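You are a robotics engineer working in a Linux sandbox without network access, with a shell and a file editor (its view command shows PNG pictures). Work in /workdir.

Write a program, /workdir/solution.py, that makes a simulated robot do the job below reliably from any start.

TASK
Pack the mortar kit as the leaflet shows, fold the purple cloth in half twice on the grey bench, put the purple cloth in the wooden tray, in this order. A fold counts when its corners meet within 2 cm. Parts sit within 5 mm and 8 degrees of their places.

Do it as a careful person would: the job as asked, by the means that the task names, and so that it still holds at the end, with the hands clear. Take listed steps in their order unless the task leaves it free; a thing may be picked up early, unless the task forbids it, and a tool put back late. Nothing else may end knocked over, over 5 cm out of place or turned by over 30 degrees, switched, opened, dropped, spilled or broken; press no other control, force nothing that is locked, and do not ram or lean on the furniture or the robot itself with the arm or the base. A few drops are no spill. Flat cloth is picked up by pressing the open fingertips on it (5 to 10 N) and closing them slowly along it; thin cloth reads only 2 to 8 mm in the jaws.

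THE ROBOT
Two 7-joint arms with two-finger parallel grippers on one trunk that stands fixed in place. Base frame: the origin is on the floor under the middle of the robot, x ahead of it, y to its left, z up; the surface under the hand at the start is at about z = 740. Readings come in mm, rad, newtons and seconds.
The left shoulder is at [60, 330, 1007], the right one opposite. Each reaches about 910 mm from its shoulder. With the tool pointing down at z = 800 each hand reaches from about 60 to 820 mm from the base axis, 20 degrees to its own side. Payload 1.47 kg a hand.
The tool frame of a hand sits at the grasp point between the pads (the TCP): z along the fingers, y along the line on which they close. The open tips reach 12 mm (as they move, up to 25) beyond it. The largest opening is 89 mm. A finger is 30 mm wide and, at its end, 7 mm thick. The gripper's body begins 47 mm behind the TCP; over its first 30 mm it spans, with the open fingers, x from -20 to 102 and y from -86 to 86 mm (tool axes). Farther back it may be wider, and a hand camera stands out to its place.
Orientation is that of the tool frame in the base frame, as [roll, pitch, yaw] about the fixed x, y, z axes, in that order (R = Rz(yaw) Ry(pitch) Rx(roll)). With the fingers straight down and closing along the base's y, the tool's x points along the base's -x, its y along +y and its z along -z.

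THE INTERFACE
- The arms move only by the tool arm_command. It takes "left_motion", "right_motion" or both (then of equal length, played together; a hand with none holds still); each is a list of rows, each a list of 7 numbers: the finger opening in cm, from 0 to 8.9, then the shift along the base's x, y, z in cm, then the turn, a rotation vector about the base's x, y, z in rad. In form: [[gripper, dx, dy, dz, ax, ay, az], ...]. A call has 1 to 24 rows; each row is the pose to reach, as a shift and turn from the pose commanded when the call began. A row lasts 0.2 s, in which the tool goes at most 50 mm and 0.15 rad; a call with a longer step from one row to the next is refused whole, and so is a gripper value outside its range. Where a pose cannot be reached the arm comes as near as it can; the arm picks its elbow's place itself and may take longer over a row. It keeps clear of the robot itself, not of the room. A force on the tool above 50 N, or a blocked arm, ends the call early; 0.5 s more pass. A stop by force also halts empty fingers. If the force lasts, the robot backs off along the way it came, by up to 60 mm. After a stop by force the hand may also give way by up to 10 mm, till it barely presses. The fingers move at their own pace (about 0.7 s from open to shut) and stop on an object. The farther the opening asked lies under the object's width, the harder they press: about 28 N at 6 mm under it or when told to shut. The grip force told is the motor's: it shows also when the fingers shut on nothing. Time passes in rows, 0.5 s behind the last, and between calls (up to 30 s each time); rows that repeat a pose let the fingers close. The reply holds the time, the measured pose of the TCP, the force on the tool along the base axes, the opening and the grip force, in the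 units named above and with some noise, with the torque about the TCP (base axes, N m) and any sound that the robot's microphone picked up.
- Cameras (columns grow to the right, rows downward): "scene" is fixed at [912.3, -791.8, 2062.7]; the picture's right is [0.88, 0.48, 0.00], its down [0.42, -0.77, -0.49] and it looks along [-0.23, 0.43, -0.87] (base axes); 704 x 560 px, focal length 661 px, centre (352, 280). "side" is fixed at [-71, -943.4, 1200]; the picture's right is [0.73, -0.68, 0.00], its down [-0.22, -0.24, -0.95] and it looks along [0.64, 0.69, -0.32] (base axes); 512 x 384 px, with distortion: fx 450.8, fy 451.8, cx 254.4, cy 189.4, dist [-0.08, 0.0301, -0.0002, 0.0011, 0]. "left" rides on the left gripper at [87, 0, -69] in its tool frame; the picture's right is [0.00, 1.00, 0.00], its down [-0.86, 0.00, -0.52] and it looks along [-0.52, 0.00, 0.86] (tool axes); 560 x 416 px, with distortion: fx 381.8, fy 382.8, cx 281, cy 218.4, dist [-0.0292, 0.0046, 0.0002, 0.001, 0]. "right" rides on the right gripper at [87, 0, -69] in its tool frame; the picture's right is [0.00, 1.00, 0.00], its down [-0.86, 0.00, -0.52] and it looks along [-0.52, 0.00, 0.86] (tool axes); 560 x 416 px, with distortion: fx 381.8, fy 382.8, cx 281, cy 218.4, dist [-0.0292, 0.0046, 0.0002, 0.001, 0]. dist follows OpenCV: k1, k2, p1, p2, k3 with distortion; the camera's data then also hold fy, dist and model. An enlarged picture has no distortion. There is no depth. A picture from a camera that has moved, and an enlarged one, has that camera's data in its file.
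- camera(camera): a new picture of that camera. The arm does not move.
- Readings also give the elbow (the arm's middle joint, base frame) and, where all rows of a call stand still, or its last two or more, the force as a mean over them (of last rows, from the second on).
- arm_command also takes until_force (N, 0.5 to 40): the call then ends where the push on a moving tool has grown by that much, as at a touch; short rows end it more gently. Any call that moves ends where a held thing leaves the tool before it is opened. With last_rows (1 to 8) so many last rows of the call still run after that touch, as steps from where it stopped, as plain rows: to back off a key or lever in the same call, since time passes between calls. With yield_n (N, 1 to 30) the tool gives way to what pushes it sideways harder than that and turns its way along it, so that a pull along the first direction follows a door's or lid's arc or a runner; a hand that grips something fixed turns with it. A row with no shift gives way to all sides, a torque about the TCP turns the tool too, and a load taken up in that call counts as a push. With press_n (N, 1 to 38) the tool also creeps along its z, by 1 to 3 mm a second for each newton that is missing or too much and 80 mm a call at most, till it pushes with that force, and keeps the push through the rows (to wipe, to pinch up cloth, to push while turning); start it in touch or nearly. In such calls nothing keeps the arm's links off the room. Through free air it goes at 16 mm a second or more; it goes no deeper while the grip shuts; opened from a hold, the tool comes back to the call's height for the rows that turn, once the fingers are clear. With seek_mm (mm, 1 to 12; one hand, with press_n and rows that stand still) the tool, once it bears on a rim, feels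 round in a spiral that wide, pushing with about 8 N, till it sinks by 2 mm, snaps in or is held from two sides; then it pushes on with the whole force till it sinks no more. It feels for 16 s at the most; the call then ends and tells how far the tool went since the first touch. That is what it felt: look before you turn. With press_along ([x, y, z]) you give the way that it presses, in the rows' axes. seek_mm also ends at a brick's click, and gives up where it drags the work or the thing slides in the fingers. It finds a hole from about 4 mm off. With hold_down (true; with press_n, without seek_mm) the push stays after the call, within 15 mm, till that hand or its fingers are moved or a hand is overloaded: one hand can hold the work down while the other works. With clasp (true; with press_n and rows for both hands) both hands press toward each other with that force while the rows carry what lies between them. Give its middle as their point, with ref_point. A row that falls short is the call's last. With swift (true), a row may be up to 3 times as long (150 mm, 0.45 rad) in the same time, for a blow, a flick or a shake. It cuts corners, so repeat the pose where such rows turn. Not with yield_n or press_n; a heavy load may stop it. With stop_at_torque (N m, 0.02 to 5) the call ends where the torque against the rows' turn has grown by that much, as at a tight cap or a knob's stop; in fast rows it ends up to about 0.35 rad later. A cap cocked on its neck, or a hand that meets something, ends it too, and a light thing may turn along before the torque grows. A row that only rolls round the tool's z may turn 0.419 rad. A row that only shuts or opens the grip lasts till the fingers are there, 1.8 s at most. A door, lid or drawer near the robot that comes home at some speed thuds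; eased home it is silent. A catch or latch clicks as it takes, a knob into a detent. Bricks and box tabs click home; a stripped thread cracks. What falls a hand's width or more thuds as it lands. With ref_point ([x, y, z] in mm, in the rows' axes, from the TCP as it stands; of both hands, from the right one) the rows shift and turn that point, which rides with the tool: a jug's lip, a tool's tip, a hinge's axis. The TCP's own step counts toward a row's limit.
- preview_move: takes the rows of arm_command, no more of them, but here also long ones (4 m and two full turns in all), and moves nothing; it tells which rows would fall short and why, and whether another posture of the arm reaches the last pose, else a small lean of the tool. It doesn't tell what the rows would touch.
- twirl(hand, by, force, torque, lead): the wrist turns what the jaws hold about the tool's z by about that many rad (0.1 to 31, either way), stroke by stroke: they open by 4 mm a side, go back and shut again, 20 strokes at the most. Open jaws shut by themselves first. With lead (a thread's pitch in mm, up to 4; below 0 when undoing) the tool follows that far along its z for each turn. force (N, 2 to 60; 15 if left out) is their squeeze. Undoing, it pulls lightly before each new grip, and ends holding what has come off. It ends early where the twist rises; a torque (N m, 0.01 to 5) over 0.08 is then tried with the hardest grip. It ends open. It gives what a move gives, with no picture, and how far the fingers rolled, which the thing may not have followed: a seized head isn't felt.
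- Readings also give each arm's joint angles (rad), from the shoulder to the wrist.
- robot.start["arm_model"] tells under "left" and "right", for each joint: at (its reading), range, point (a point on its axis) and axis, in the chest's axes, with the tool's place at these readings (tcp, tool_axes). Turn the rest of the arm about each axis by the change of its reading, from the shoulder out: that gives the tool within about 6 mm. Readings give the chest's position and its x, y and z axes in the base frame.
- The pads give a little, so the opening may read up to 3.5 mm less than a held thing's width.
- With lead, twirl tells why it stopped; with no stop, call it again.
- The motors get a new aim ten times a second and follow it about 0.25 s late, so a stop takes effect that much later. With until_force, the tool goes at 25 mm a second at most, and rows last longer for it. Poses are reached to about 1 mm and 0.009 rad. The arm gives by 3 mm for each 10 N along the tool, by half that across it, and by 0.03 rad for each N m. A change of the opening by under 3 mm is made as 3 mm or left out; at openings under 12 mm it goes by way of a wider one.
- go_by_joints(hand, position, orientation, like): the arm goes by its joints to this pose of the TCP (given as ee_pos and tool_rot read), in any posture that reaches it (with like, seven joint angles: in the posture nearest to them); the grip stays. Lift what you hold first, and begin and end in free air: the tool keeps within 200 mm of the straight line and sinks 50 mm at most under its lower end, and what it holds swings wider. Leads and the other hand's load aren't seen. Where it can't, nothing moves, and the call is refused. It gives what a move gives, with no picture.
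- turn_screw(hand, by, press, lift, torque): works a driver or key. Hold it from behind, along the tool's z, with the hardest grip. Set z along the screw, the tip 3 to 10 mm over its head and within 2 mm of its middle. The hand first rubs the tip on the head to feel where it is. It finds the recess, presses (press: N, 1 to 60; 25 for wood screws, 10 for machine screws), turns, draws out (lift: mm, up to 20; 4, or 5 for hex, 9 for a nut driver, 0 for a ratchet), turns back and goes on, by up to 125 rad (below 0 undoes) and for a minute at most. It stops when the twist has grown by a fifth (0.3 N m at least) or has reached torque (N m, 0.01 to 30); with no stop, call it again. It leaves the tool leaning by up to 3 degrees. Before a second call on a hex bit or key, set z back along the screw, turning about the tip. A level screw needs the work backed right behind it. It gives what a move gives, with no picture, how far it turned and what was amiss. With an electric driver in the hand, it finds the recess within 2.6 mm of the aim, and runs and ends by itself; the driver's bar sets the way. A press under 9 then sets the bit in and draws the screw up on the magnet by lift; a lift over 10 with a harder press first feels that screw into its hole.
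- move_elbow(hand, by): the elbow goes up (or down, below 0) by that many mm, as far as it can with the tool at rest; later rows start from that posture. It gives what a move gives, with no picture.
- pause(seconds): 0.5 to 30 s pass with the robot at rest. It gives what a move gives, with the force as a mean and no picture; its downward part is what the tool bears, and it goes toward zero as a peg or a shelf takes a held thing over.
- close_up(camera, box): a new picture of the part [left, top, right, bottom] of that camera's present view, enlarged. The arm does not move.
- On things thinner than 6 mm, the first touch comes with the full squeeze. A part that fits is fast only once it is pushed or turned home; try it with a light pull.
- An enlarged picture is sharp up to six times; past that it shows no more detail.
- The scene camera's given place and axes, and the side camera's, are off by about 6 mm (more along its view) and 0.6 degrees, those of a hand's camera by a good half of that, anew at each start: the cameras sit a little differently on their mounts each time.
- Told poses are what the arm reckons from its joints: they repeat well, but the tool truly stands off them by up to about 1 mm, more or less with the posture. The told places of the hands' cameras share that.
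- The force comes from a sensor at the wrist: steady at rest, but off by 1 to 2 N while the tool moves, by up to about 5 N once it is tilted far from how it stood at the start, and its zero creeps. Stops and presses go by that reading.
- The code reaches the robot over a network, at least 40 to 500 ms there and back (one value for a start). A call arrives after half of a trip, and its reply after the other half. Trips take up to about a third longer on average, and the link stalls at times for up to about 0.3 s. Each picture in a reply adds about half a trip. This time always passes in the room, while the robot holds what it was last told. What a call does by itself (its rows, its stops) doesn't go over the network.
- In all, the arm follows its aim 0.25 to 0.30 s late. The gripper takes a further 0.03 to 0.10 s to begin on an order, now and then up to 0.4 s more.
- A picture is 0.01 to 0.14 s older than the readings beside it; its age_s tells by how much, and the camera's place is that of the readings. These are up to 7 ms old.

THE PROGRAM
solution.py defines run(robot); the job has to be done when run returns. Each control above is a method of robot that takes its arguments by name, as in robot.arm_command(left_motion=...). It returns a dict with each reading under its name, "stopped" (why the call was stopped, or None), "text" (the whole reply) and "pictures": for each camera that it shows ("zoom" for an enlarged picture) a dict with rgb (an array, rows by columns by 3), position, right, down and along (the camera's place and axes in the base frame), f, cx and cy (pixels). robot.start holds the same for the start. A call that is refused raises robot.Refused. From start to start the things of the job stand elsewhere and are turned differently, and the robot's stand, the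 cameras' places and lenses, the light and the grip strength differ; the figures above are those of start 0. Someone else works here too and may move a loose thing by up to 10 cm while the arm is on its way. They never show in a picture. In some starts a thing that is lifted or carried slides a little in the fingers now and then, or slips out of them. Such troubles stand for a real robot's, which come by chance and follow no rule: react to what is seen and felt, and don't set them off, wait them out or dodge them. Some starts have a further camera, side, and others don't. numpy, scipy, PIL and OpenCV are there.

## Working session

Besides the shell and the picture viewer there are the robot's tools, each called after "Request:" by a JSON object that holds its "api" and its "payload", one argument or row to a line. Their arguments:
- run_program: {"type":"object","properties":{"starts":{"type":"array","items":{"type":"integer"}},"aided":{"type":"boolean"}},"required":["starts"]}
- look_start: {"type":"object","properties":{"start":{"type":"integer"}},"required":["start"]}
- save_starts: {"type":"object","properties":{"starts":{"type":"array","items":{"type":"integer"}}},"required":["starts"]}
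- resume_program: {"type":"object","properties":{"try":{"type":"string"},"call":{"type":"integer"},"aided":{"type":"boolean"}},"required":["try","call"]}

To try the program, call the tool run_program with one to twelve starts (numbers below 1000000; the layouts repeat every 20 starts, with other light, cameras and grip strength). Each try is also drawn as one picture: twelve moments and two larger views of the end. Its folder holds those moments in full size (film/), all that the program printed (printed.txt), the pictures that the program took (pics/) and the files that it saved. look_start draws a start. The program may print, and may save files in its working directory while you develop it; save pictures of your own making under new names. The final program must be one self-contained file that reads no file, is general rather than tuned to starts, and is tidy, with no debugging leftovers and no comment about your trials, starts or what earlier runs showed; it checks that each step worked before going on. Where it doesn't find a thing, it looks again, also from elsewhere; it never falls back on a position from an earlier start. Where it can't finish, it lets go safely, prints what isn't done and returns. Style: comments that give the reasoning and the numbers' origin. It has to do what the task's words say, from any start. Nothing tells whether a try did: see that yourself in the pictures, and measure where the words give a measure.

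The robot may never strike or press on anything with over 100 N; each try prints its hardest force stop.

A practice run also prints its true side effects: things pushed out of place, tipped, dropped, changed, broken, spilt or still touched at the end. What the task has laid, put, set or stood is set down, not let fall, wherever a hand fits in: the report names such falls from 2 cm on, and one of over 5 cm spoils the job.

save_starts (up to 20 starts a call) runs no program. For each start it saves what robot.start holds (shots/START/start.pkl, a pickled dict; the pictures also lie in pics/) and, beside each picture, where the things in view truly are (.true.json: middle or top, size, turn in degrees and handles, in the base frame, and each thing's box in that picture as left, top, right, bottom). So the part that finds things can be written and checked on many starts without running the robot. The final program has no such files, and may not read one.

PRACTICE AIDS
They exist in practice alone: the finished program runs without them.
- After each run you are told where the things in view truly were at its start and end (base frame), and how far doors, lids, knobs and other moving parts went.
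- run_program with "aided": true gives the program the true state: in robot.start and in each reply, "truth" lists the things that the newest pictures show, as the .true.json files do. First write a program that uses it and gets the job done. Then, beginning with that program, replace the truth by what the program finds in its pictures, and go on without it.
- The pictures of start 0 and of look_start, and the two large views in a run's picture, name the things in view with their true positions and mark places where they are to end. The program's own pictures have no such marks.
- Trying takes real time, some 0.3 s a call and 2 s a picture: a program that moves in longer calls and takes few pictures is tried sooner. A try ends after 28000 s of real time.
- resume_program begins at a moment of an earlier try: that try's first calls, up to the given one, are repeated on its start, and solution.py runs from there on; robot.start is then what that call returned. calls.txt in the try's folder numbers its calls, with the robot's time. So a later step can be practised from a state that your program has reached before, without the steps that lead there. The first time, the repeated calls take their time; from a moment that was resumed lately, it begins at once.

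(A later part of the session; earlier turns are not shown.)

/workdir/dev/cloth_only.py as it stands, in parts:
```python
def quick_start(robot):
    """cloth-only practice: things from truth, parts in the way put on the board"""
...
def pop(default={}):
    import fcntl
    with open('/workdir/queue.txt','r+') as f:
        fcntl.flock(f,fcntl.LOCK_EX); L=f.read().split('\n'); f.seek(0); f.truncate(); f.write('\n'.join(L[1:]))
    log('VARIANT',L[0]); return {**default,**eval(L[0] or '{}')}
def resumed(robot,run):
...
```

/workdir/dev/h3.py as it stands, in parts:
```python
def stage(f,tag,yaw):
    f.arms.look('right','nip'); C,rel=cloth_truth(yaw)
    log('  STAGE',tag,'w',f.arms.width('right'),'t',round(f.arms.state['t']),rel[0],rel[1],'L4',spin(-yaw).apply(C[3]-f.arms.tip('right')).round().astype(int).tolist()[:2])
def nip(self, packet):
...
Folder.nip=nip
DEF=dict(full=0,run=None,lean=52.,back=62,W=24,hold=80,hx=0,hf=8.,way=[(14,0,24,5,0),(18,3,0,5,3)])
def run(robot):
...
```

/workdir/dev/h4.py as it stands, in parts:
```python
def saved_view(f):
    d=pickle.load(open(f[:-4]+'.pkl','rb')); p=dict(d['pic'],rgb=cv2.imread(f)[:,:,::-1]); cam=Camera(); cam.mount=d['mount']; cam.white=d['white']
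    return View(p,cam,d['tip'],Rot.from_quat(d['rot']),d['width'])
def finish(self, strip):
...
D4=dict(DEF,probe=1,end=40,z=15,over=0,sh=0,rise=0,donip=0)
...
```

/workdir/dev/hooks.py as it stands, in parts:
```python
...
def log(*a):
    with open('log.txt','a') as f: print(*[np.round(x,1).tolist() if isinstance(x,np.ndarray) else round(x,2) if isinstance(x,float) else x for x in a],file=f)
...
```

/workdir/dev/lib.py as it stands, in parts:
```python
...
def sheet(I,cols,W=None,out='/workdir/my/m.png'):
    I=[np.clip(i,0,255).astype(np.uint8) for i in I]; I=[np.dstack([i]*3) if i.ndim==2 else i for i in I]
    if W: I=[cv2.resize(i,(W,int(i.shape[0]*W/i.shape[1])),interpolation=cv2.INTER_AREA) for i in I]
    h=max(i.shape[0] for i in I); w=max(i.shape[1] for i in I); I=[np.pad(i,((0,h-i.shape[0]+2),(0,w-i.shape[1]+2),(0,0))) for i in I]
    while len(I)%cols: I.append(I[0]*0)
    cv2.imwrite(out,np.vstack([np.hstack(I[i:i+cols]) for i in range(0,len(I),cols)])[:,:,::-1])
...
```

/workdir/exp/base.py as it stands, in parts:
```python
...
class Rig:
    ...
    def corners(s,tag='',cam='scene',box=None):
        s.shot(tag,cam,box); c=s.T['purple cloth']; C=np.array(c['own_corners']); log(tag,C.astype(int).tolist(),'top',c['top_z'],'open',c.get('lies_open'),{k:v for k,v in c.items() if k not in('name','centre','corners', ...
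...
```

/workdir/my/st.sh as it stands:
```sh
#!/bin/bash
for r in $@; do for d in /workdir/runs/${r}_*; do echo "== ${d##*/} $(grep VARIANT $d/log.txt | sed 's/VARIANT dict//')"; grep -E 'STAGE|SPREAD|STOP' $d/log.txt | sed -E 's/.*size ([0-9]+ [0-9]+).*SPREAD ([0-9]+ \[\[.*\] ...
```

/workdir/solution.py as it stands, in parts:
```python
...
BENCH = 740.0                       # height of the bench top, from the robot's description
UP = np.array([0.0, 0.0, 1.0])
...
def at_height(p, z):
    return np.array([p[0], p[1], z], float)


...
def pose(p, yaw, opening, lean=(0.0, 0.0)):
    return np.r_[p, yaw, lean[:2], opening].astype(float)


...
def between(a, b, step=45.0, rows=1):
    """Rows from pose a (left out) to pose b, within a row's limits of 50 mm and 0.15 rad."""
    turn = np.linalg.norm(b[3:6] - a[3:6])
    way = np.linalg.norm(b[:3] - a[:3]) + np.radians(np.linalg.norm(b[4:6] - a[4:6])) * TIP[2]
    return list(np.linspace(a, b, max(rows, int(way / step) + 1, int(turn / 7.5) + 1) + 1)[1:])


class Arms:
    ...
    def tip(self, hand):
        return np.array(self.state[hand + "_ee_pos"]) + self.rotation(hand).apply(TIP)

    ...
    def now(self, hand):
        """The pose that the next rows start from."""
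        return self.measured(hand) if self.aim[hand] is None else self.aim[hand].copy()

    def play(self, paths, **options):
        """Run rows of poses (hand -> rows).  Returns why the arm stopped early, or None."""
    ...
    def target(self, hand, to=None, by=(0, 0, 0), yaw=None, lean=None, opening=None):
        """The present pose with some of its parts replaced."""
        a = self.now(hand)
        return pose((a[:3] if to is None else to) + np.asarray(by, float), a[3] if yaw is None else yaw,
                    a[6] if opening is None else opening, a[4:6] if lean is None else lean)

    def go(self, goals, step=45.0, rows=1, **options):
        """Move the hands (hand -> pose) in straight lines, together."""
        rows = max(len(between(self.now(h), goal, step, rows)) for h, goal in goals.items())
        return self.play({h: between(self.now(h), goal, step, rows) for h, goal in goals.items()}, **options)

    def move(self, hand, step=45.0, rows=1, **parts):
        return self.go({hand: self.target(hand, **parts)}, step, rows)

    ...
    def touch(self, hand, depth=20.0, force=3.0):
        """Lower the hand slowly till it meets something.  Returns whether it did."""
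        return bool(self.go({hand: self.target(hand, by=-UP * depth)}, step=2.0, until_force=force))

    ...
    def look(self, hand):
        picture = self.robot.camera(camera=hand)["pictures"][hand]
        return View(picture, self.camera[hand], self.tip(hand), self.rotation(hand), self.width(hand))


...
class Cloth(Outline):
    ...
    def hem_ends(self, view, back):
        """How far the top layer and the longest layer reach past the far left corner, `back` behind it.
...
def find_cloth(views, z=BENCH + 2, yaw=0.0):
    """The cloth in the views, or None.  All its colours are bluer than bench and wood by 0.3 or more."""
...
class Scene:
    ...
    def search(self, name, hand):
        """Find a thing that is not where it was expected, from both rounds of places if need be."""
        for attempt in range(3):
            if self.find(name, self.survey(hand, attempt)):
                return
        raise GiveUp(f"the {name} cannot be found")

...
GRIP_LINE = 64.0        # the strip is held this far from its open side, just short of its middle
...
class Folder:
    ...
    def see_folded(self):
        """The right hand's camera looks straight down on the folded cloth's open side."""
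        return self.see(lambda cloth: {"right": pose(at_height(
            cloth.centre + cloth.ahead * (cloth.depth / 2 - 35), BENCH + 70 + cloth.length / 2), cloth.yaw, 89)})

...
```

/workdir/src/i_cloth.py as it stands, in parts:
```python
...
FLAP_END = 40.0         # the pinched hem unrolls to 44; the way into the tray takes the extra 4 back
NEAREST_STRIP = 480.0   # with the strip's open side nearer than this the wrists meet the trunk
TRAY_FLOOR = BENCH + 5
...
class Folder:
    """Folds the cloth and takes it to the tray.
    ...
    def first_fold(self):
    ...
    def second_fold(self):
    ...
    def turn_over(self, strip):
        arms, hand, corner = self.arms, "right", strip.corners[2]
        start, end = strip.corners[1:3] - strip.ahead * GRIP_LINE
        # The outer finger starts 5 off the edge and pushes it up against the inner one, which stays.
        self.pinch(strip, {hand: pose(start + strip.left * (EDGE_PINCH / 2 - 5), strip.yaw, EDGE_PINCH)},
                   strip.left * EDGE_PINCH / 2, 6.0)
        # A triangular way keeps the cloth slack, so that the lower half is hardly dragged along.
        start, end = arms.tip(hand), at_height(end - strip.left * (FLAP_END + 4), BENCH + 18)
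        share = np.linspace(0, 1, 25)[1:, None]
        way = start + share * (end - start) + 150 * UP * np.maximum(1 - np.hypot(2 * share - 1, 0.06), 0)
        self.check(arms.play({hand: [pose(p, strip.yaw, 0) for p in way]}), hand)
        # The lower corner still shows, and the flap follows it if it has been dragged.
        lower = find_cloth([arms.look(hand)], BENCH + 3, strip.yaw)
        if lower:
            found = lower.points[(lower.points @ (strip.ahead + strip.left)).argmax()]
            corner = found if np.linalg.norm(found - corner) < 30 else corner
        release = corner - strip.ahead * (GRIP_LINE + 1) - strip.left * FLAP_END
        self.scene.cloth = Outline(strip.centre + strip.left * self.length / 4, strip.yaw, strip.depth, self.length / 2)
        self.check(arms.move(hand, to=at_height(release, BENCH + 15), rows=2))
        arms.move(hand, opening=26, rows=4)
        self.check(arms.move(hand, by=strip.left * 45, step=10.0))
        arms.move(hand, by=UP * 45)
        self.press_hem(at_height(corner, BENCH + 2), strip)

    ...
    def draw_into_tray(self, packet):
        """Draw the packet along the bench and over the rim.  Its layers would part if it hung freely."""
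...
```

```bash
cd /workdir
cat >> dev/h4.py <<'EOF'
def stroke(self,back,d,F=3.):
    arms, hand, opening = self.arms, "right", 28.0; packet=self.scene.cloth; corner=packet.corners[2]
    arms.go({hand: pose(at_height(corner - packet.ahead * 60 - packet.left * 15, BENCH + 110), packet.yaw, 89)}); view = arms.look(hand,'even_up')
    spot = corner - packet.ahead * back + packet.left * (packet.hem_ends(view, back)[0] + 4 - opening / 2)
    arms.go({hand: pose(at_height(spot, BENCH + 35), packet.yaw, opening)}, rows=4); arms.touch(hand, 40.0)
    start, end = arms.now(hand), arms.target(hand, by=packet.left * d / 2, opening=opening - d)
    arms.play({hand: [start] * 3 + between(start, end, rows=4) + [end] * 2}, press_n=F)
    arms.move(hand, by=UP * 40, step=10.0); return self.see_folded()
D4.update(H=150,first=44,stroke=None,probe=0,donip=1)
def run(robot):
    import glob
    V=pop(D4); f=resumed(robot,V['run']); f.V=V; arms=f.arms
    fs=sorted(glob.glob(f"/workdir/runs/{V['run']}/v*.png")); k=max(i for i,n in enumerate(fs) if 'turn_over' in n); k=max(i for i,n in enumerate(fs[:k]) if n.endswith('_see.png') or 'listcomp' in n)
    strip=find_cloth([saved_view(fs[k])])
    start, end = arms.tip('right'), at_height(strip.corners[2] - strip.ahead * GRIP_LINE - strip.left * V['first'], BENCH + 18)
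    share = np.linspace(0, 1, 25)[1:, None]
    way = start + share * (end - start) + V['H'] * UP * np.maximum(1 - np.hypot(2 * share - 1, 0.06), 0)
    arms.play({'right': [pose(p, strip.yaw, 0) for p in way]})
    finish(f,strip); p=f.see_folded()
    if V['stroke']: p=stroke(f,*V['stroke'])
    if V['donip']:
        f.nip(p); f.arms.move('right',by=-p.left*45+UP*20,lean=p.left*44,rows=3); stage(f,'draw',p.yaw)
EOF
sed -i 's/way=\[(14,0,24,5,0),(18,3,0,5,3)\]/way=[(14,0,24,5,0),(18,3,0,1,3)]/' dev/h3.py
cat src/*.py dev/hooks.py dev/chooks.py dev/cloth_only.py dev/h3.py dev/h4.py > solution.py
cat > queue.txt <<'EOF'
dict(run='047_start61',H=165,probe=1)
dict(run='047_start61',stroke=(90,14))
EOF
```

```text
(no output)
```

Request:
{"api": "resume_program", "payload": {
  "try": "047_start61",
  "call": 74,
  "aided": true
}}

```text
start 61: the program ran to its end; ended at 213 s after 39 calls; force stops 0; side effects: wipe cloth is still touched; picture: runs/063_start61/film.png
truly, at the start (base frame, mm): brass mortar middle [526.0, 528.0, 762.0], turned -14.0 degrees; cup sieve middle [450.0, 276.0, 754.0], turned 8.0 degrees; knobbed cover middle [378.0, 105.0, 754.0], turned 73.0 degrees; brass pestle middle [371.0, 436.0, 751.0], turned -60.0 degrees; small brush middle [315.0, 214.0, 747.0], turned 116.0 degrees; powder scoop middle [346.0, -62.0, 748.0], turned -166.0 degrees; purple cloth middle [565.0, -69.0, 741.0], its own corners [[407.0, -245.0, 741.0], [689.0, -263.0, 741.0], [717.0, 100.0, 741.0], [434.0, 117.0, 741.0]], 100% lying open; grey bench top [620.0, -50.0, 740.0], turned -90.0 degrees; wipe tray top [612.0, -449.0, 745.0], turned -116.0 degrees; kit board middle [587.0, 278.0, 754.0], turned -90.0 degrees; wooden tray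 middle [612.0, -449.0, 755.0], turned -116.0 degrees
truly, at the end (base frame, mm): brass mortar middle [526.0, 528.0, 762.0], turned -14.0 degrees; cup sieve middle [450.0, 276.0, 754.0], turned 8.0 degrees; knobbed cover middle [585.0, 265.0, 781.0], turned 42.0 degrees; brass pestle middle [371.0, 436.0, 751.0], turned -60.0 degrees; small brush middle [322.0, 230.0, 747.0], turned 121.0 degrees; powder scoop middle [527.0, 257.0, 776.0], turned 90.0 degrees; purple cloth middle [519.0, -18.0, 751.0], its own corners [[584.0, 65.0, 753.0], [584.0, 65.0, 745.0], [590.0, 65.0, 743.0], [588.0, 59.0, 741.0]], 25% lying open; grey bench top [620.0, -50.0, 740.0], turned -90.0 degrees; wipe tray top [612.0, -449.0, 745.0], turned -116.0 degrees; wooden tray middle [612.0, -449.0, 755.0], turned -116.0 degrees; kit board middle [587.0, 278.0, 754.0], turned -90.0 degrees
```

Request:
{"api": "resume_program", "payload": {
  "try": "047_start61",
  "call": 74,
  "aided": true
}}

```text
start 61: the program ran to its end; ended at 226 s after 42 calls; force stops 0; side effects: wipe cloth is still touched; picture: runs/064_start61/film.png
truly, at the start (base frame, mm): brass mortar middle [526.0, 528.0, 762.0], turned -14.0 degrees; cup sieve middle [450.0, 276.0, 754.0], turned 8.0 degrees; knobbed cover middle [378.0, 105.0, 754.0], turned 73.0 degrees; brass pestle middle [371.0, 436.0, 751.0], turned -60.0 degrees; small brush middle [315.0, 214.0, 747.0], turned 116.0 degrees; powder scoop middle [346.0, -62.0, 748.0], turned -166.0 degrees; purple cloth middle [565.0, -69.0, 741.0], its own corners [[407.0, -245.0, 741.0], [689.0, -263.0, 741.0], [717.0, 100.0, 741.0], [434.0, 117.0, 741.0]], 100% lying open; grey bench top [620.0, -50.0, 740.0], turned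 -90.0 degrees; wipe tray top [612.0, -449.0, 745.0], turned -116.0 degrees; kit board middle [587.0, 278.0, 754.0], turned -90.0 degrees; wooden tray middle [612.0, -449.0, 755.0], turned -116.0 degrees
truly, at the end (base frame, mm): brass mortar middle [526.0, 528.0, 762.0], turned -14.0 degrees; cup sieve middle [450.0, 276.0, 754.0], turned 8.0 degrees; knobbed cover middle [585.0, 265.0, 781.0], turned 42.0 degrees; brass pestle middle [371.0, 436.0, 751.0], turned -60.0 degrees; small brush middle [322.0, 230.0, 747.0], turned 121.0 degrees; powder scoop middle [527.0, 257.0, 776.0], turned 90.0 degrees; purple cloth middle [520.0, -4.0, 750.0], its own corners [[592.0, 71.0, 752.0], [592.0, 73.0, 746.0], [598.0, 74.0, 743.0], [595.0, 68.0, 741.0]], 26% lying open; wipe tray top [612.0, -449.0, 745.0], turned -116.0 degrees; wooden tray middle [612.0, -449.0, 755.0], turned -116.0 degrees; kit board middle [587.0, 278.0, 754.0], turned -90.0 degrees
```

```bash
cd /workdir; my/st.sh 063 064 | grep -vE "wp0|free"; grep -E "corner|  (over|rel|sweep|press)" runs/063_start61/log.txt | tr -d ,
```

```text
== 063_start61 (run='047_start61',H=165,probe=1)
 S15 [[-5 8 12] [-5 7 4] [2 5 2]]
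 wp1 w 3.6 t 204 [-5 8 12] [-4 7 4] L4 [62 153]
 draw w 3.6 t 212 [-4 6 12] [-4 6 4] L4 [60 149]
== 064_start61 (run='047_start61',stroke=(90,14))
 S14 [[-7 6 11] [-4 5 3] [2 5 2]]
 S16 [[-7 8 12] [-4 6 3] [2 6 2]]
 wp1 w 11.3 t 218 [-6 8 11] [-4 6 3] L4 [62 155]
 draw w 11.3 t 226 [-3 3 11] [-3 5 5] L4 [69 150]
corner [2.0 -1.0 1.0]
   over   [[-4 -54 14] [-4 -60 22] [4 1 3] [2 -5 1]] mid [-66 -90] top 785.0 spread 64
   rel    [[-2 -54 13] [-2 -60 21] [6 1 3] [4 -5 1]] mid [-65 -88] top 785.0 spread 64
   sweep  [[-2 -4 15] [-1 2 9] [6 1 3] [4 -5 1]] mid [-65 -86] top 764.0 spread 15
   press  [[1 4 13] [0 3 5] [7 1 3] [5 -4 1]] mid [-65 -84] top 764.0 spread 15
```

```bash
cd /workdir
python - <<'EOF'
s=open('src/i_cloth.py').read()
s=s.replace("+ 150 * UP * np.maximum","+ FLAP_ARC * UP * np.maximum").replace("NEAREST_STRIP = 480.0","FLAP_ARC = 150.0\nNEAREST_STRIP = 480.0")
open('src/i_cloth.py','w').write(s)
EOF
cat > dev/h5.py <<'EOF'
def run(robot):
    V=pop(dict(FLAP_ARC=150.,FLAP_END=40.)); globals().update(V)
    f=Folder(quick_start(robot)); f.even_up=lambda a:True; f.first_fold(); f.second_fold(); f.draw_into_tray(f.scene.cloth); f.see_folded()
EOF
cat > my/fl.py <<'EOF'
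import sys,glob,re,numpy as np
rows=[]
for r in sys.argv[1:]:
  for d in sorted(glob.glob(f'/workdir/runs/{r}_start*')):
    L=open(d+'/log.txt').read(); v=re.search('VARIANT(.*)',L)
    p=re.findall(r'pinch \[([\d.]+)\]',L)
    S=[(int(a),eval(b)) for a,b in re.findall(r'SPREAD (\d+) (\[\[.*?\]\])',L)]
    n=re.findall(r'(?:nip|shut \d+) ([\d.]+)',L)
    if len(S)<2: print(d,'incomplete'); continue
    rows.append((v.group(1).strip()[4:] if v else '',d.split('start')[1],'p',p[-1],'bench',S[0][0],S[0][1][:2],'nip',n[:1],'tray',S[-1][0],S[-1][1]))
for x in sorted(rows): print(*[str(i).replace(', ',' ').replace("'",'') for i in x])
EOF
cat src/*.py dev/hooks.py dev/chooks.py dev/cloth_only.py dev/h5.py > solution.py
for i in $(seq 12); do echo "dict(FLAP_ARC=164.)"; done > queue.txt
```

```text
(no output)
```

Request:
{"api": "run_program", "payload": {
  "starts": [61,57,53,44,103,56,59,54,64,34,41,107],
  "aided": true
}}

```text
start 61: the program ran to its end; ended at 240 s after 111 calls; force stops 0; side effects: none; picture: runs/065_start61/film.png
truly, at the start (base frame, mm): brass mortar middle [526.0, 528.0, 762.0], turned -14.0 degrees; cup sieve middle [450.0, 276.0, 754.0], turned 8.0 degrees; knobbed cover middle [378.0, 105.0, 754.0], turned 73.0 degrees; brass pestle middle [371.0, 436.0, 751.0], turned -60.0 degrees; small brush middle [315.0, 214.0, 747.0], turned 116.0 degrees; powder scoop middle [346.0, -62.0, 748.0], turned -166.0 degrees; purple cloth middle [565.0, -69.0, 741.0], its own corners [[407.0, -245.0, 741.0], [689.0, -263.0, 741.0], [717.0, 100.0, 741.0], [434.0, 117.0, 741.0]], 100% lying open; grey bench top [620.0, -50.0, 740.0], turned -90.0 degrees; wipe tray top [612.0, -449.0, 745.0], turned -116.0 degrees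; kit board middle [587.0, 278.0, 754.0], turned -90.0 degrees; wooden tray middle [612.0, -449.0, 755.0], turned -116.0 degrees
truly, at the end (base frame, mm): brass mortar middle [526.0, 528.0, 762.0], turned -14.0 degrees; cup sieve middle [450.0, 276.0, 754.0], turned 8.0 degrees; knobbed cover middle [585.0, 266.0, 781.0], turned 42.0 degrees; brass pestle middle [371.0, 436.0, 751.0], turned -60.0 degrees; small brush middle [450.0, 332.0, 764.0], turned 91.0 degrees; powder scoop middle [526.0, 257.0, 776.0], turned 90.0 degrees; purple cloth middle [616.0, -449.0, 750.0], its own corners [[717.0, -404.0, 757.0], [713.0, -401.0, 752.0], [715.0, -401.0, 748.0], [712.0, -406.0, 746.0]], 27% lying open; grey bench top [620.0, -50.0, 740.0], turned -90.0 degrees; wipe tray top [612.0, -449.0, 745.0], turned -116.0 degrees; wooden tray middle [612.0, -449.0, 755.0], turned -116.0 degrees; kit board middle [587.0, 278.0, 754.0], turned -90.0 degrees

start 57: the program ran to its end; ended at 230 s after 111 calls; force stops 1, the hardest at 50 N; side effects: none; picture: runs/065_start57/film.png
truly, at the start (base frame, mm): brass mortar middle [390.0, 412.0, 762.0], turned 37.0 degrees; cup sieve middle [493.0, 412.0, 754.0], turned 82.0 degrees; knobbed cover middle [485.0, 306.0, 754.0], turned 95.0 degrees; brass pestle middle [371.0, 556.0, 751.0], turned -144.0 degrees; small brush middle [385.0, 299.0, 747.0], turned -51.0 degrees; powder scoop middle [411.0, 108.0, 748.0], turned 49.0 degrees; purple cloth middle [636.0, 29.0, 741.0], its own corners [[483.0, -152.0, 741.0], [766.0, -161.0, 741.0], [783.0, 202.0, 741.0], [499.0, 210.0, 741.0]], 100% lying open; grey bench top [670.0, 50.0, 740.0], turned -90.0 degrees; wipe tray top [673.0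, -351.0, 745.0], turned -74.0 degrees; kit board middle [637.0, 378.0, 754.0], turned -90.0 degrees; wooden tray middle [673.0, -351.0, 755.0], turned -74.0 degrees
truly, at the end (base frame, mm): brass mortar middle [390.0, 412.0, 762.0], turned 37.0 degrees; cup sieve middle [493.0, 412.0, 754.0], turned 82.0 degrees; knobbed cover middle [633.0, 360.0, 781.0], turned 65.0 degrees; brass pestle middle [371.0, 556.0, 751.0], turned -144.0 degrees; small brush middle [461.0, 329.0, 747.0], turned -66.0 degrees; powder scoop middle [577.0, 358.0, 775.0], turned -91.0 degrees; purple cloth middle [666.0, -350.0, 750.0], its own corners [[706.0, -253.0, 755.0], [703.0, -252.0, 752.0], [696.0, -238.0, 748.0], [698.0, -244.0, 746.0]], 29% lying open; grey bench top [670.0, 50.0, 740.0], turned -90.0 degrees; wipe tray top [673.0, -351.0, 745.0], turned -74.0 degrees; wooden tray middle [673.0, -351.0, 755.0], turned -74.0 degrees; kit board middle [637.0, 378.0, 754.0], turned -90.0 degrees

start 53: the program ran to its end; ended at 206 s after 112 calls; force stops 1, the hardest at 50 N; side effects: none; picture: runs/065_start53/film.png
truly, at the start (base frame, mm): brass mortar middle [377.0, 415.0, 762.0], turned 178.0 degrees; cup sieve middle [390.0, 298.0, 754.0], turned 89.0 degrees; knobbed cover middle [388.0, 495.0, 754.0], turned 169.0 degrees; brass pestle middle [250.0, 411.0, 751.0], turned 95.0 degrees; small brush middle [314.0, 242.0, 747.0], turned -103.0 degrees; powder scoop middle [241.0, 251.0, 748.0], turned -79.0 degrees; purple cloth middle [517.0, 7.0, 741.0], its own corners [[343.0, -155.0, 741.0], [623.0, -197.0, 741.0], [682.0, 162.0, 741.0], [402.0, 203.0, 741.0]], 100% lying open; grey bench top [570.0, 0.0, 740.0], turned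 -90.0 degrees; wipe tray top [551.0, -394.0, 745.0], turned -105.0 degrees; kit board middle [537.0, 328.0, 754.0], turned -90.0 degrees; kit leaflet middle [800.0, 321.0, 873.0], turned -88.0 degrees
truly, at the end (base frame, mm): brass mortar middle [377.0, 415.0, 762.0], turned 178.0 degrees; cup sieve middle [595.0, 309.0, 782.0], turned 58.0 degrees; knobbed cover middle [388.0, 495.0, 754.0], turned 169.0 degrees; brass pestle middle [250.0, 411.0, 751.0], turned 95.0 degrees; small brush middle [339.0, 243.0, 747.0], turned -105.0 degrees; powder scoop middle [478.0, 307.0, 776.0], turned -89.0 degrees; purple cloth middle [545.0, -392.0, 750.0], its own corners [[629.0, -324.0, 757.0], [625.0, -319.0, 753.0], [630.0, -320.0, 748.0], [628.0, -326.0, 746.0]], 27% lying open; grey bench top [570.0, 0.0, 740.0], turned -90.0 degrees; wipe tray top [551.0, -394.0, 745.0], turned -105.0 degrees; wooden tray middle [551.0, -394.0, 755.0], turned -105.0 degrees; kit board middle [537.0, 328.0, 754.0], turned -90.0 degrees

start 44: the program ran to its end; ended at 220 s after 112 calls; force stops 1, the hardest at 50 N; side effects: none; picture: runs/065_start44/film.png
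truly, at the start (base frame, mm): brass mortar middle [533.0, 458.0, 762.0], turned 109.0 degrees; cup sieve middle [337.0, 235.0, 754.0], turned -91.0 degrees; knobbed cover middle [378.0, 127.0, 754.0], turned -105.0 degrees; brass pestle middle [368.0, 399.0, 751.0], turned 16.0 degrees; small brush middle [279.0, 122.0, 747.0], turned 77.0 degrees; powder scoop middle [337.0, -7.0, 748.0], turned 92.0 degrees; purple cloth middle [531.0, -132.0, 741.0], its own corners [[360.0, -297.0, 741.0], [640.0, -333.0, 741.0], [694.0, 25.0, 741.0], [413.0, 63.0, 741.0]], 100% lying open; grey bench top [570.0, -100.0, 740.0], turned -90.0 degrees; wipe tray top [475.0, -450.0, 745.0], turned -80.0 degrees; kit board middle [537.0, 228.0, 754.0], turned -90.0 degrees; kit leaflet middle [798.0, 249.0, 873.0], turned -86.0 degrees; wooden tray middle [475.0, -450.0, 755.0], turned -80.0 degrees
truly, at the end (base frame, mm): brass mortar middle [533.0, 458.0, 762.0], turned 109.0 degrees; cup sieve middle [337.0, 235.0, 754.0], turned -91.0 degrees; knobbed cover middle [531.0, 215.0, 781.0], turned -133.0 degrees; brass pestle middle [368.0, 399.0, 751.0], turned 16.0 degrees; small brush middle [291.0, 117.0, 747.0], turned 80.0 degrees; powder scoop middle [476.0, 209.0, 776.0], turned 90.0 degrees; purple cloth middle [481.0, -446.0, 750.0], its own corners [[535.0, -351.0, 755.0], [534.0, -352.0, 751.0], [538.0, -351.0, 748.0], [537.0, -357.0, 746.0]], 27% lying open; grey bench top [570.0, -100.0, 740.0], turned -90.0 degrees; wipe tray top [473.0, -449.0, 745.0], turned -79.0 degrees; wooden tray middle [473.0, -449.0, 755.0], turned -79.0 degrees; kit board middle [537.0, 228.0, 754.0], turned -90.0 degrees

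start 103: the program ran to its end; ended at 246 s after 111 calls; force stops 2, the hardest at 50 N; side effects: none; picture: runs/065_start103/film.png
truly, at the start (base frame, mm): brass mortar middle [375.0, 322.0, 762.0], turned 92.0 degrees; cup sieve middle [344.0, 179.0, 754.0], turned 82.0 degrees; knobbed cover middle [440.0, 198.0, 754.0], turned 95.0 degrees; brass pestle middle [414.0, 492.0, 751.0], turned 23.0 degrees; small brush middle [299.0, 288.0, 747.0], turned -96.0 degrees; powder scoop middle [352.0, -54.0, 748.0], turned 166.0 degrees; purple cloth middle [565.0, -69.0, 741.0], its own corners [[406.0, -246.0, 741.0], [689.0, -263.0, 741.0], [717.0, 99.0, 741.0], [434.0, 117.0, 741.0]], 100% lying open; grey bench top [620.0, -50.0, 740.0], turned -90.0 degrees; wipe tray top [592.0, -436.0, 745.0], turned -105.0 degrees; kit board middle [587.0, 278.0, 754.0], turned -90.0 degrees; wooden tray middle [592.0, -436.0, 755.0], turned -105.0 degrees
truly, at the end (base frame, mm): brass mortar middle [375.0, 322.0, 762.0], turned 92.0 degrees; cup sieve middle [321.0, 156.0, 754.0], turned 86.0 degrees; knobbed cover middle [581.0, 264.0, 781.0], turned 66.0 degrees; brass pestle middle [414.0, 492.0, 751.0], turned 23.0 degrees; small brush middle [299.0, 288.0, 747.0], turned -96.0 degrees; powder scoop middle [527.0, 258.0, 776.0], turned 90.0 degrees; purple cloth middle [585.0, -436.0, 750.0], its own corners [[668.0, -368.0, 757.0], [665.0, -363.0, 751.0], [669.0, -363.0, 748.0], [667.0, -368.0, 746.0]], 27% lying open; grey bench top [620.0, -50.0, 740.0], turned -90.0 degrees; wipe tray top [592.0, -436.0, 745.0], turned -105.0 degrees; wooden tray middle [592.0, -436.0, 755.0], turned -105.0 degrees; kit board middle [587.0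, 277.0, 754.0], turned -90.0 degrees

start 56: the program ran to its end; ended at 218 s after 106 calls; force stops 1, the hardest at 50 N; side effects: none; picture: runs/065_start56/film.png
truly, at the start (base frame, mm): brass mortar middle [458.0, 472.0, 762.0], turned -68.0 degrees; cup sieve middle [437.0, 280.0, 754.0], turned 90.0 degrees; knobbed cover middle [346.0, 174.0, 754.0], turned 167.0 degrees; brass pestle middle [378.0, 336.0, 751.0], turned 83.0 degrees; small brush middle [292.0, 335.0, 747.0], turned 119.0 degrees; powder scoop middle [369.0, 0.0, 748.0], turned -2.0 degrees; purple cloth middle [578.0, -48.0, 741.0], its own corners [[411.0, -216.0, 741.0], [692.0, -248.0, 741.0], [738.0, 113.0, 741.0], [457.0, 144.0, 741.0]], 100% lying open; grey bench top [620.0, -50.0, 740.0], turned -90.0 degrees; wipe tray top [618.0, -420.0, 745.0], turned -105.0 degrees; kit board middle [587.0, 278.0, 754.0], turned -90.0 degrees; wooden tray middle [618.0, -420.0, 755.0], turned -105.0 degrees
truly, at the end (base frame, mm): brass mortar middle [458.0, 472.0, 762.0], turned -68.0 degrees; cup sieve middle [437.0, 280.0, 754.0], turned 90.0 degrees; knobbed cover middle [352.0, 87.0, 754.0], turned 161.0 degrees; brass pestle middle [378.0, 336.0, 751.0], turned 83.0 degrees; small brush middle [292.0, 335.0, 747.0], turned 119.0 degrees; powder scoop middle [526.0, 257.0, 776.0], turned -90.0 degrees; purple cloth middle [615.0, -419.0, 750.0], its own corners [[697.0, -343.0, 757.0], [694.0, -343.0, 753.0], [697.0, -348.0, 748.0], [696.0, -355.0, 746.0]], 27% lying open; grey bench top [620.0, -50.0, 740.0], turned -90.0 degrees; wipe tray top [618.0, -420.0, 745.0], turned -105.0 degrees; wooden tray middle [618.0, -420.0, 755.0], turned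 -105.0 degrees; kit board middle [587.0, 278.0, 754.0], turned -90.0 degrees

start 59: the program ran to its end; ended at 230 s after 111 calls; force stops 3, the hardest at 50 N; side effects: none; picture: runs/065_start59/film.png
truly, at the start (base frame, mm): brass mortar middle [446.0, 418.0, 762.0], turned 20.0 degrees; cup sieve middle [393.0, 317.0, 754.0], turned 90.0 degrees; knobbed cover middle [434.0, 240.0, 754.0], turned 85.0 degrees; brass pestle middle [363.0, 476.0, 751.0], turned -90.0 degrees; small brush middle [313.0, 196.0, 747.0], turned -64.0 degrees; powder scoop middle [342.0, -1.0, 748.0], turned -173.0 degrees; purple cloth middle [567.0, -1.0, 741.0], its own corners [[399.0, -168.0, 741.0], [680.0, -201.0, 741.0], [728.0, 159.0, 741.0], [446.0, 191.0, 741.0]], 100% lying open; grey bench top [620.0, 0.0, 740.0], turned -90.0 degrees; wipe tray top [531.0, -381.0, 745.0], turned -115.0 degrees; kit board middle [587.0, 328.0, 754.0], turned -90.0 degrees; wooden tray middle [531.0, -381.0, 755.0], turned -115.0 degrees
truly, at the end (base frame, mm): brass mortar middle [446.0, 418.0, 762.0], turned 20.0 degrees; cup sieve middle [393.0, 317.0, 754.0], turned 90.0 degrees; knobbed cover middle [583.0, 307.0, 781.0], turned 54.0 degrees; brass pestle middle [363.0, 476.0, 751.0], turned -90.0 degrees; small brush middle [322.0, 196.0, 747.0], turned -65.0 degrees; powder scoop middle [527.0, 308.0, 776.0], turned 90.0 degrees; purple cloth middle [527.0, -380.0, 750.0], its own corners [[622.0, -318.0, 755.0], [618.0, -318.0, 751.0], [619.0, -323.0, 748.0], [617.0, -330.0, 746.0]], 26% lying open; grey bench top [620.0, 0.0, 740.0], turned -90.0 degrees; wipe tray top [531.0, -381.0, 745.0], turned -115.0 degrees; wooden tray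 middle [531.0, -381.0, 755.0], turned -115.0 degrees; kit board middle [587.0, 328.0, 754.0], turned -90.0 degrees

start 54: the program ran to its end; ended at 231 s after 111 calls; force stops 0; side effects: none; picture: runs/065_start54/film.png
truly, at the start (base frame, mm): brass mortar middle [638.0, 470.0, 762.0], turned 99.0 degrees; cup sieve middle [415.0, 199.0, 754.0], turned -25.0 degrees; knobbed cover middle [399.0, 486.0, 754.0], turned -56.0 degrees; brass pestle middle [493.0, 373.0, 751.0], turned 80.0 degrees; small brush middle [528.0, 205.0, 747.0], turned 165.0 degrees; powder scoop middle [429.0, -17.0, 748.0], turned 137.0 degrees; purple cloth middle [665.0, -69.0, 741.0], its own corners [[507.0, -245.0, 741.0], [789.0, -263.0, 741.0], [817.0, 100.0, 741.0], [534.0, 117.0, 741.0]], 100% lying open; grey bench top [720.0, -50.0, 740.0], turned -90.0 degrees; wipe tray top [719.0, -460.0, 745.0], turned -103.0 degrees; kit board middle [687.0, 278.0, 754.0], turned -90.0 degrees
truly, at the end (base frame, mm): brass mortar middle [638.0, 470.0, 762.0], turned 99.0 degrees; cup sieve middle [755.0, 258.0, 788.0], turned -56.0 degrees; knobbed cover middle [399.0, 486.0, 754.0], turned -56.0 degrees; brass pestle middle [493.0, 373.0, 751.0], turned 80.0 degrees; small brush middle [724.0, 273.0, 777.0], turned 92.0 degrees; powder scoop middle [627.0, 258.0, 776.0], turned 90.0 degrees; purple cloth middle [714.0, -459.0, 750.0], its own corners [[796.0, -388.0, 756.0], [792.0, -385.0, 752.0], [794.0, -383.0, 748.0], [793.0, -389.0, 746.0]], 27% lying open; grey bench top [720.0, -50.0, 740.0], turned -90.0 degrees; wipe tray top [719.0, -460.0, 745.0], turned -103.0 degrees; wooden tray middle [719.0, -460.0, 755.0], turned -103.0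 degrees; kit board middle [687.0, 278.0, 754.0], turned -90.0 degrees

start 64: the program ran to its end; ended at 199 s after 112 calls; force stops 0; side effects: none; picture: runs/065_start64/film.png
truly, at the start (base frame, mm): brass mortar middle [533.0, 458.0, 762.0], turned 109.0 degrees; cup sieve middle [337.0, 235.0, 754.0], turned -91.0 degrees; knobbed cover middle [378.0, 127.0, 754.0], turned -105.0 degrees; brass pestle middle [368.0, 399.0, 751.0], turned 16.0 degrees; small brush middle [279.0, 122.0, 747.0], turned 77.0 degrees; powder scoop middle [337.0, -7.0, 748.0], turned 92.0 degrees; purple cloth middle [531.0, -132.0, 741.0], its own corners [[360.0, -297.0, 741.0], [640.0, -333.0, 741.0], [694.0, 25.0, 741.0], [413.0, 63.0, 741.0]], 100% lying open; grey bench top [570.0, -100.0, 740.0], turned -90.0 degrees; wipe tray top [475.0, -450.0, 745.0], turned -80.0 degrees; kit board middle [537.0, 228.0, 754.0], turned -90.0 degrees; wooden tray middle [475.0, -450.0, 755.0], turned -80.0 degrees
truly, at the end (base frame, mm): brass mortar middle [533.0, 458.0, 762.0], turned 109.0 degrees; cup sieve middle [337.0, 235.0, 754.0], turned -91.0 degrees; knobbed cover middle [405.0, 134.0, 754.0], turned -95.0 degrees; brass pestle middle [368.0, 399.0, 751.0], turned 16.0 degrees; small brush middle [434.0, 275.0, 769.0], turned 15.0 degrees; powder scoop middle [477.0, 209.0, 776.0], turned 89.0 degrees; purple cloth middle [473.0, -448.0, 750.0], its own corners [[523.0, -348.0, 755.0], [520.0, -350.0, 752.0], [522.0, -350.0, 748.0], [523.0, -356.0, 746.0]], 27% lying open; grey bench top [570.0, -100.0, 740.0], turned -90.0 degrees; wipe tray top [469.0, -449.0, 745.0], turned -78.0 degrees; wooden tray middle [469.0, -449.0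, 755.0], turned -78.0 degrees; kit board middle [537.0, 228.0, 754.0], turned -90.0 degrees

start 34: the program ran to its end; ended at 249 s after 111 calls; force stops 0; side effects: none; picture: runs/065_start34/film.png
truly, at the start (base frame, mm): brass mortar middle [638.0, 470.0, 762.0], turned 99.0 degrees; cup sieve middle [415.0, 199.0, 754.0], turned -25.0 degrees; knobbed cover middle [399.0, 486.0, 754.0], turned -56.0 degrees; brass pestle middle [493.0, 373.0, 751.0], turned 80.0 degrees; small brush middle [528.0, 205.0, 747.0], turned 165.0 degrees; powder scoop middle [429.0, -18.0, 748.0], turned 137.0 degrees; purple cloth middle [665.0, -69.0, 741.0], its own corners [[506.0, -246.0, 741.0], [789.0, -263.0, 741.0], [817.0, 99.0, 741.0], [534.0, 117.0, 741.0]], 100% lying open; grey bench top [720.0, -50.0, 740.0], turned -90.0 degrees; wipe tray top [718.0, -461.0, 745.0], turned -103.0 degrees; kit board middle [687.0, 278.0, 754.0], turned -90.0 degrees
truly, at the end (base frame, mm): brass mortar middle [638.0, 470.0, 762.0], turned 99.0 degrees; cup sieve middle [746.0, 257.0, 782.0], turned -56.0 degrees; knobbed cover middle [399.0, 486.0, 754.0], turned -56.0 degrees; brass pestle middle [493.0, 373.0, 751.0], turned 80.0 degrees; small brush middle [663.0, 247.0, 775.0], turned 92.0 degrees; powder scoop middle [623.0, 260.0, 776.0], turned 88.0 degrees; purple cloth middle [723.0, -461.0, 750.0], its own corners [[809.0, -391.0, 755.0], [806.0, -391.0, 751.0], [808.0, -391.0, 748.0], [806.0, -397.0, 746.0]], 27% lying open; grey bench top [720.0, -50.0, 740.0], turned -90.0 degrees; wipe tray top [718.0, -461.0, 745.0], turned -103.0 degrees; wooden tray middle [718.0, -461.0, 755.0], turned -103.0 degrees; kit board middle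 [687.0, 277.0, 754.0], turned -90.0 degrees

start 41: the program ran to its end; ended at 210 s after 111 calls; force stops 1, the hardest at 50 N; side effects: none; picture: runs/065_start41/film.png
truly, at the start (base frame, mm): brass mortar middle [526.0, 528.0, 762.0], turned -14.0 degrees; cup sieve middle [450.0, 276.0, 754.0], turned 8.0 degrees; knobbed cover middle [378.0, 105.0, 754.0], turned 73.0 degrees; brass pestle middle [371.0, 436.0, 751.0], turned -60.0 degrees; small brush middle [315.0, 214.0, 747.0], turned 116.0 degrees; powder scoop middle [346.0, -62.0, 748.0], turned -166.0 degrees; purple cloth middle [565.0, -69.0, 741.0], its own corners [[407.0, -245.0, 741.0], [689.0, -263.0, 741.0], [717.0, 100.0, 741.0], [434.0, 117.0, 741.0]], 100% lying open; grey bench top [620.0, -50.0, 740.0], turned -90.0 degrees; wipe tray top [612.0, -449.0, 745.0], turned -116.0 degrees; kit board middle [587.0, 278.0, 754.0], turned -90.0 degrees; kit leaflet middle [843.0, 308.0, 873.0], turned -93.0 degrees; wooden tray middle [612.0, -449.0, 755.0], turned -116.0 degrees
truly, at the end (base frame, mm): brass mortar middle [526.0, 528.0, 762.0], turned -14.0 degrees; cup sieve middle [450.0, 276.0, 754.0], turned 8.0 degrees; knobbed cover middle [590.0, 257.0, 782.0], turned 42.0 degrees; brass pestle middle [371.0, 436.0, 751.0], turned -60.0 degrees; small brush middle [456.0, 327.0, 766.0], turned 91.0 degrees; powder scoop middle [527.0, 258.0, 776.0], turned 90.0 degrees; purple cloth middle [614.0, -448.0, 750.0], its own corners [[713.0, -397.0, 756.0], [709.0, -396.0, 752.0], [712.0, -398.0, 748.0], [708.0, -404.0, 746.0]], 27% lying open; grey bench top [620.0, -50.0, 740.0], turned -90.0 degrees; wipe tray top [612.0, -449.0, 745.0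], turned -116.0 degrees; wooden tray middle [612.0, -449.0, 755.0], turned -116.0 degrees; kit board middle [587.0, 278.0, 754.0], turned -90.0 degrees

start 107: the program ran to its end; ended at 219 s after 113 calls; force stops 1, the hardest at 50 N; side effects: none; picture: runs/065_start107/film.png
truly, at the start (base frame, mm): brass mortar middle [309.0, 228.0, 762.0], turned 92.0 degrees; cup sieve middle [442.0, 260.0, 754.0], turned 84.0 degrees; knobbed cover middle [431.0, 102.0, 754.0], turned -87.0 degrees; brass pestle middle [436.0, 386.0, 751.0], turned 132.0 degrees; small brush middle [330.0, 129.0, 747.0], turned 37.0 degrees; powder scoop middle [330.0, -78.0, 748.0], turned 135.0 degrees; purple cloth middle [565.0, -119.0, 741.0], its own corners [[407.0, -295.0, 741.0], [689.0, -313.0, 741.0], [717.0, 50.0, 741.0], [434.0, 67.0, 741.0]], 100% lying open; grey bench top [620.0, -100.0, 740.0], turned -90.0 degrees; wipe tray top [501.0, -491.0, 745.0], turned -64.0 degrees; kit board middle [587.0, 228.0, 754.0], turned -90.0 degrees
truly, at the end (base frame, mm): brass mortar middle [309.0, 228.0, 762.0], turned 92.0 degrees; cup sieve middle [442.0, 260.0, 754.0], turned 84.0 degrees; knobbed cover middle [584.0, 214.0, 781.0], turned -119.0 degrees; brass pestle middle [436.0, 386.0, 751.0], turned 132.0 degrees; small brush middle [477.0, 268.0, 775.0], turned -91.0 degrees; powder scoop middle [527.0, 209.0, 776.0], turned 90.0 degrees; purple cloth middle [488.0, -490.0, 752.0], its own corners [[490.0, -552.0, 750.0], [484.0, -398.0, 767.0], [485.0, -382.0, 754.0], [485.0, -384.0, 746.0]], 27% lying open; grey bench top [620.0, -100.0, 740.0], turned -90.0 degrees; wipe tray top [501.0, -491.0, 745.0], turned -64.0 degrees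; wooden tray middle [501.0, -491.0, 755.0], turned -64.0 degrees; kit board middle [587.0, 228.0, 754.0], turned -90.0 degrees
```

```bash
cd /workdir; python my/fl.py 065
```

```text
(FLAP_ARC=164.) 103 p 6.0 bench 16 [[-5 9 12] [-1 6 3]] nip [10.4] tray 11 [[1 0 11] [-3 4 5] [1 5 2]]
(FLAP_ARC=164.) 107 p 2.4 bench 168 [[-93 -135 4] [-4 -14 14]] nip [2.0] tray 170 [[-92 -141 4] [-9 -11 21] [1 2 8]]
(FLAP_ARC=164.) 34 p 6.5 bench 14 [[-2 10 10] [1 7 3]] nip [11.2] tray 11 [[1 7 9] [-2 6 5] [0 6 2]]
(FLAP_ARC=164.) 41 p 8.0 bench 17 [[0 13 11] [0 11 3]] nip [10.4] tray 13 [[1 9 10] [-3 8 6] [1 7 2]]
(FLAP_ARC=164.) 44 p 8.0 bench 16 [[-3 12 10] [-1 7 4]] nip [11.2] tray 11 [[-1 6 9] [-2 5 5] [2 6 2]]
(FLAP_ARC=164.) 53 p 7.5 bench 14 [[-3 8 11] [-2 8 6]] nip [10.4] tray 11 [[0 2 11] [-5 6 7] [0 6 2]]
(FLAP_ARC=164.) 54 p 6.0 bench 12 [[0 6 10] [1 5 4]] nip [7.6] tray 10 [[3 2 10] [-2 4 6] [0 6 2]]
(FLAP_ARC=164.) 56 p 7.2 bench 16 [[-2 12 10] [-2 11 6]] nip [11.1] tray 16 [[-2 12 11] [-4 11 7] [0 7 2]]
(FLAP_ARC=164.) 57 p 8.2 bench 12 [[-3 6 10] [-2 8 6]] nip [4.3] tray 19 [[5 -11 9] [2 -9 6] [0 6 2]]
(FLAP_ARC=164.) 59 p 7.1 bench 17 [[-3 14 10] [-1 10 3]] nip [11.2] tray 16 [[0 13 9] [-3 12 5] [-1 7 2]]
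(FLAP_ARC=164.) 61 p 6.0 bench 13 [[-1 9 10] [1 6 3]] nip [11.3] tray 12 [[3 4 11] [-2 5 6] [0 6 2]]
(FLAP_ARC=164.) 64 p 8.0 bench 17 [[-1 14 9] [1 9 3]] nip [11.6] tray 12 [[1 8 9] [-2 6 6] [0 6 2]]
```

```bash
cd /workdir; grep -h STOP runs/065_*/log.txt | awk '{printf "%s ", $2}'; echo; cat runs/065_start107/log.txt | tr -d , | cut -c1-170; python - <<'EOF'
exec(open('dev/lib.py').read())
fs=sorted(glob.glob('runs/065_start107/v*.png'))[-9:]; print([f[-16:] for f in fs])
sheet([cv2.imread(f)[:,:,::-1]*1.2 for f in fs],3,480)
EOF
```

```text
63.1 68.6 58.5 57.9 64.4 72.9 58.4 75.2 79.1 58.4 66.2 62.1 68.0 75.2 69.2 61.6 
VARIANT dict(FLAP_ARC=164.)
STOP 58.5 stopped in row 9 (left hand): the force on the tool passed its limit at 50 N (the readings are from  ('left' [588.0 210.0 781.0] [587.0 208.0 776.0 -90.0] [0.2 
82 see seen [561.5 -123.0] yaw -4.29 size 282 361 sq 0.98 err [[0 1] [0 1] [-2 -2] [1 -1]]
82 strip_place [480.0 -123.0] from [561.5 -123.0] front 278.78
   has_moved False 1.0
   has_moved False 1.0
   touch [574.5 46.0 738.9] True
   touch [548.6 -292.5 739.5] True
97 pinch [2.4 2.4]
125 see seen [414.0 -119.0] yaw -0.16 size 139 365 sq 0.96 gaps [1 6 1] [3 5 2] err [[-2 -2] [0 2]]
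132 see seen [412.8 -119.5] yaw -0.08 size 142 367 sq 0.94 gaps [1 6 1] [3 5 2] err [[-2 -2] [0 2]]
   has_moved False 2.0
   touch [419.1 -289.3 741.1] True
141 pinch [2.4]
168 see seen [410.5 -19.0] yaw -2.23 size 143 180 sq 0.91 SPREAD 168 [[-93 -135 4] [-4 -14 14] [3 3 2]] err [26.5 39.6] nose -145.61
   has_moved False 5.39
   touch [422.2 -35.9 745.3] True
   touch [417.1 -119.4 756.0] True
SLOW 182 17.0 8 {'right': [0.25 0.3 -0.05 2.5 1.52 0.89 -1.12]} [[0.25 0.31 -0.05 2.49 1.53 0.89 -1.13]]
204 nip 2.0 [0.2 0.3 -0.1 2.5 1.5 0.9 -1.1]
219 see seen [476.5 -493.2] yaw 34.95 size 140 176 sq 0.91 SPREAD 170 [[-92 -141 4] [-9 -11 21] [1 2 8]] err [25.3 39.7] nose -139.3
['107/v014_see.png', '107/v015_see.png', '107/v016_see.png', '17_<genexpr>.png', '18_turn_over.png', '107/v019_see.png', '20_<genexpr>.png', '107/v021_see.png', '107/v022_see.png']
```

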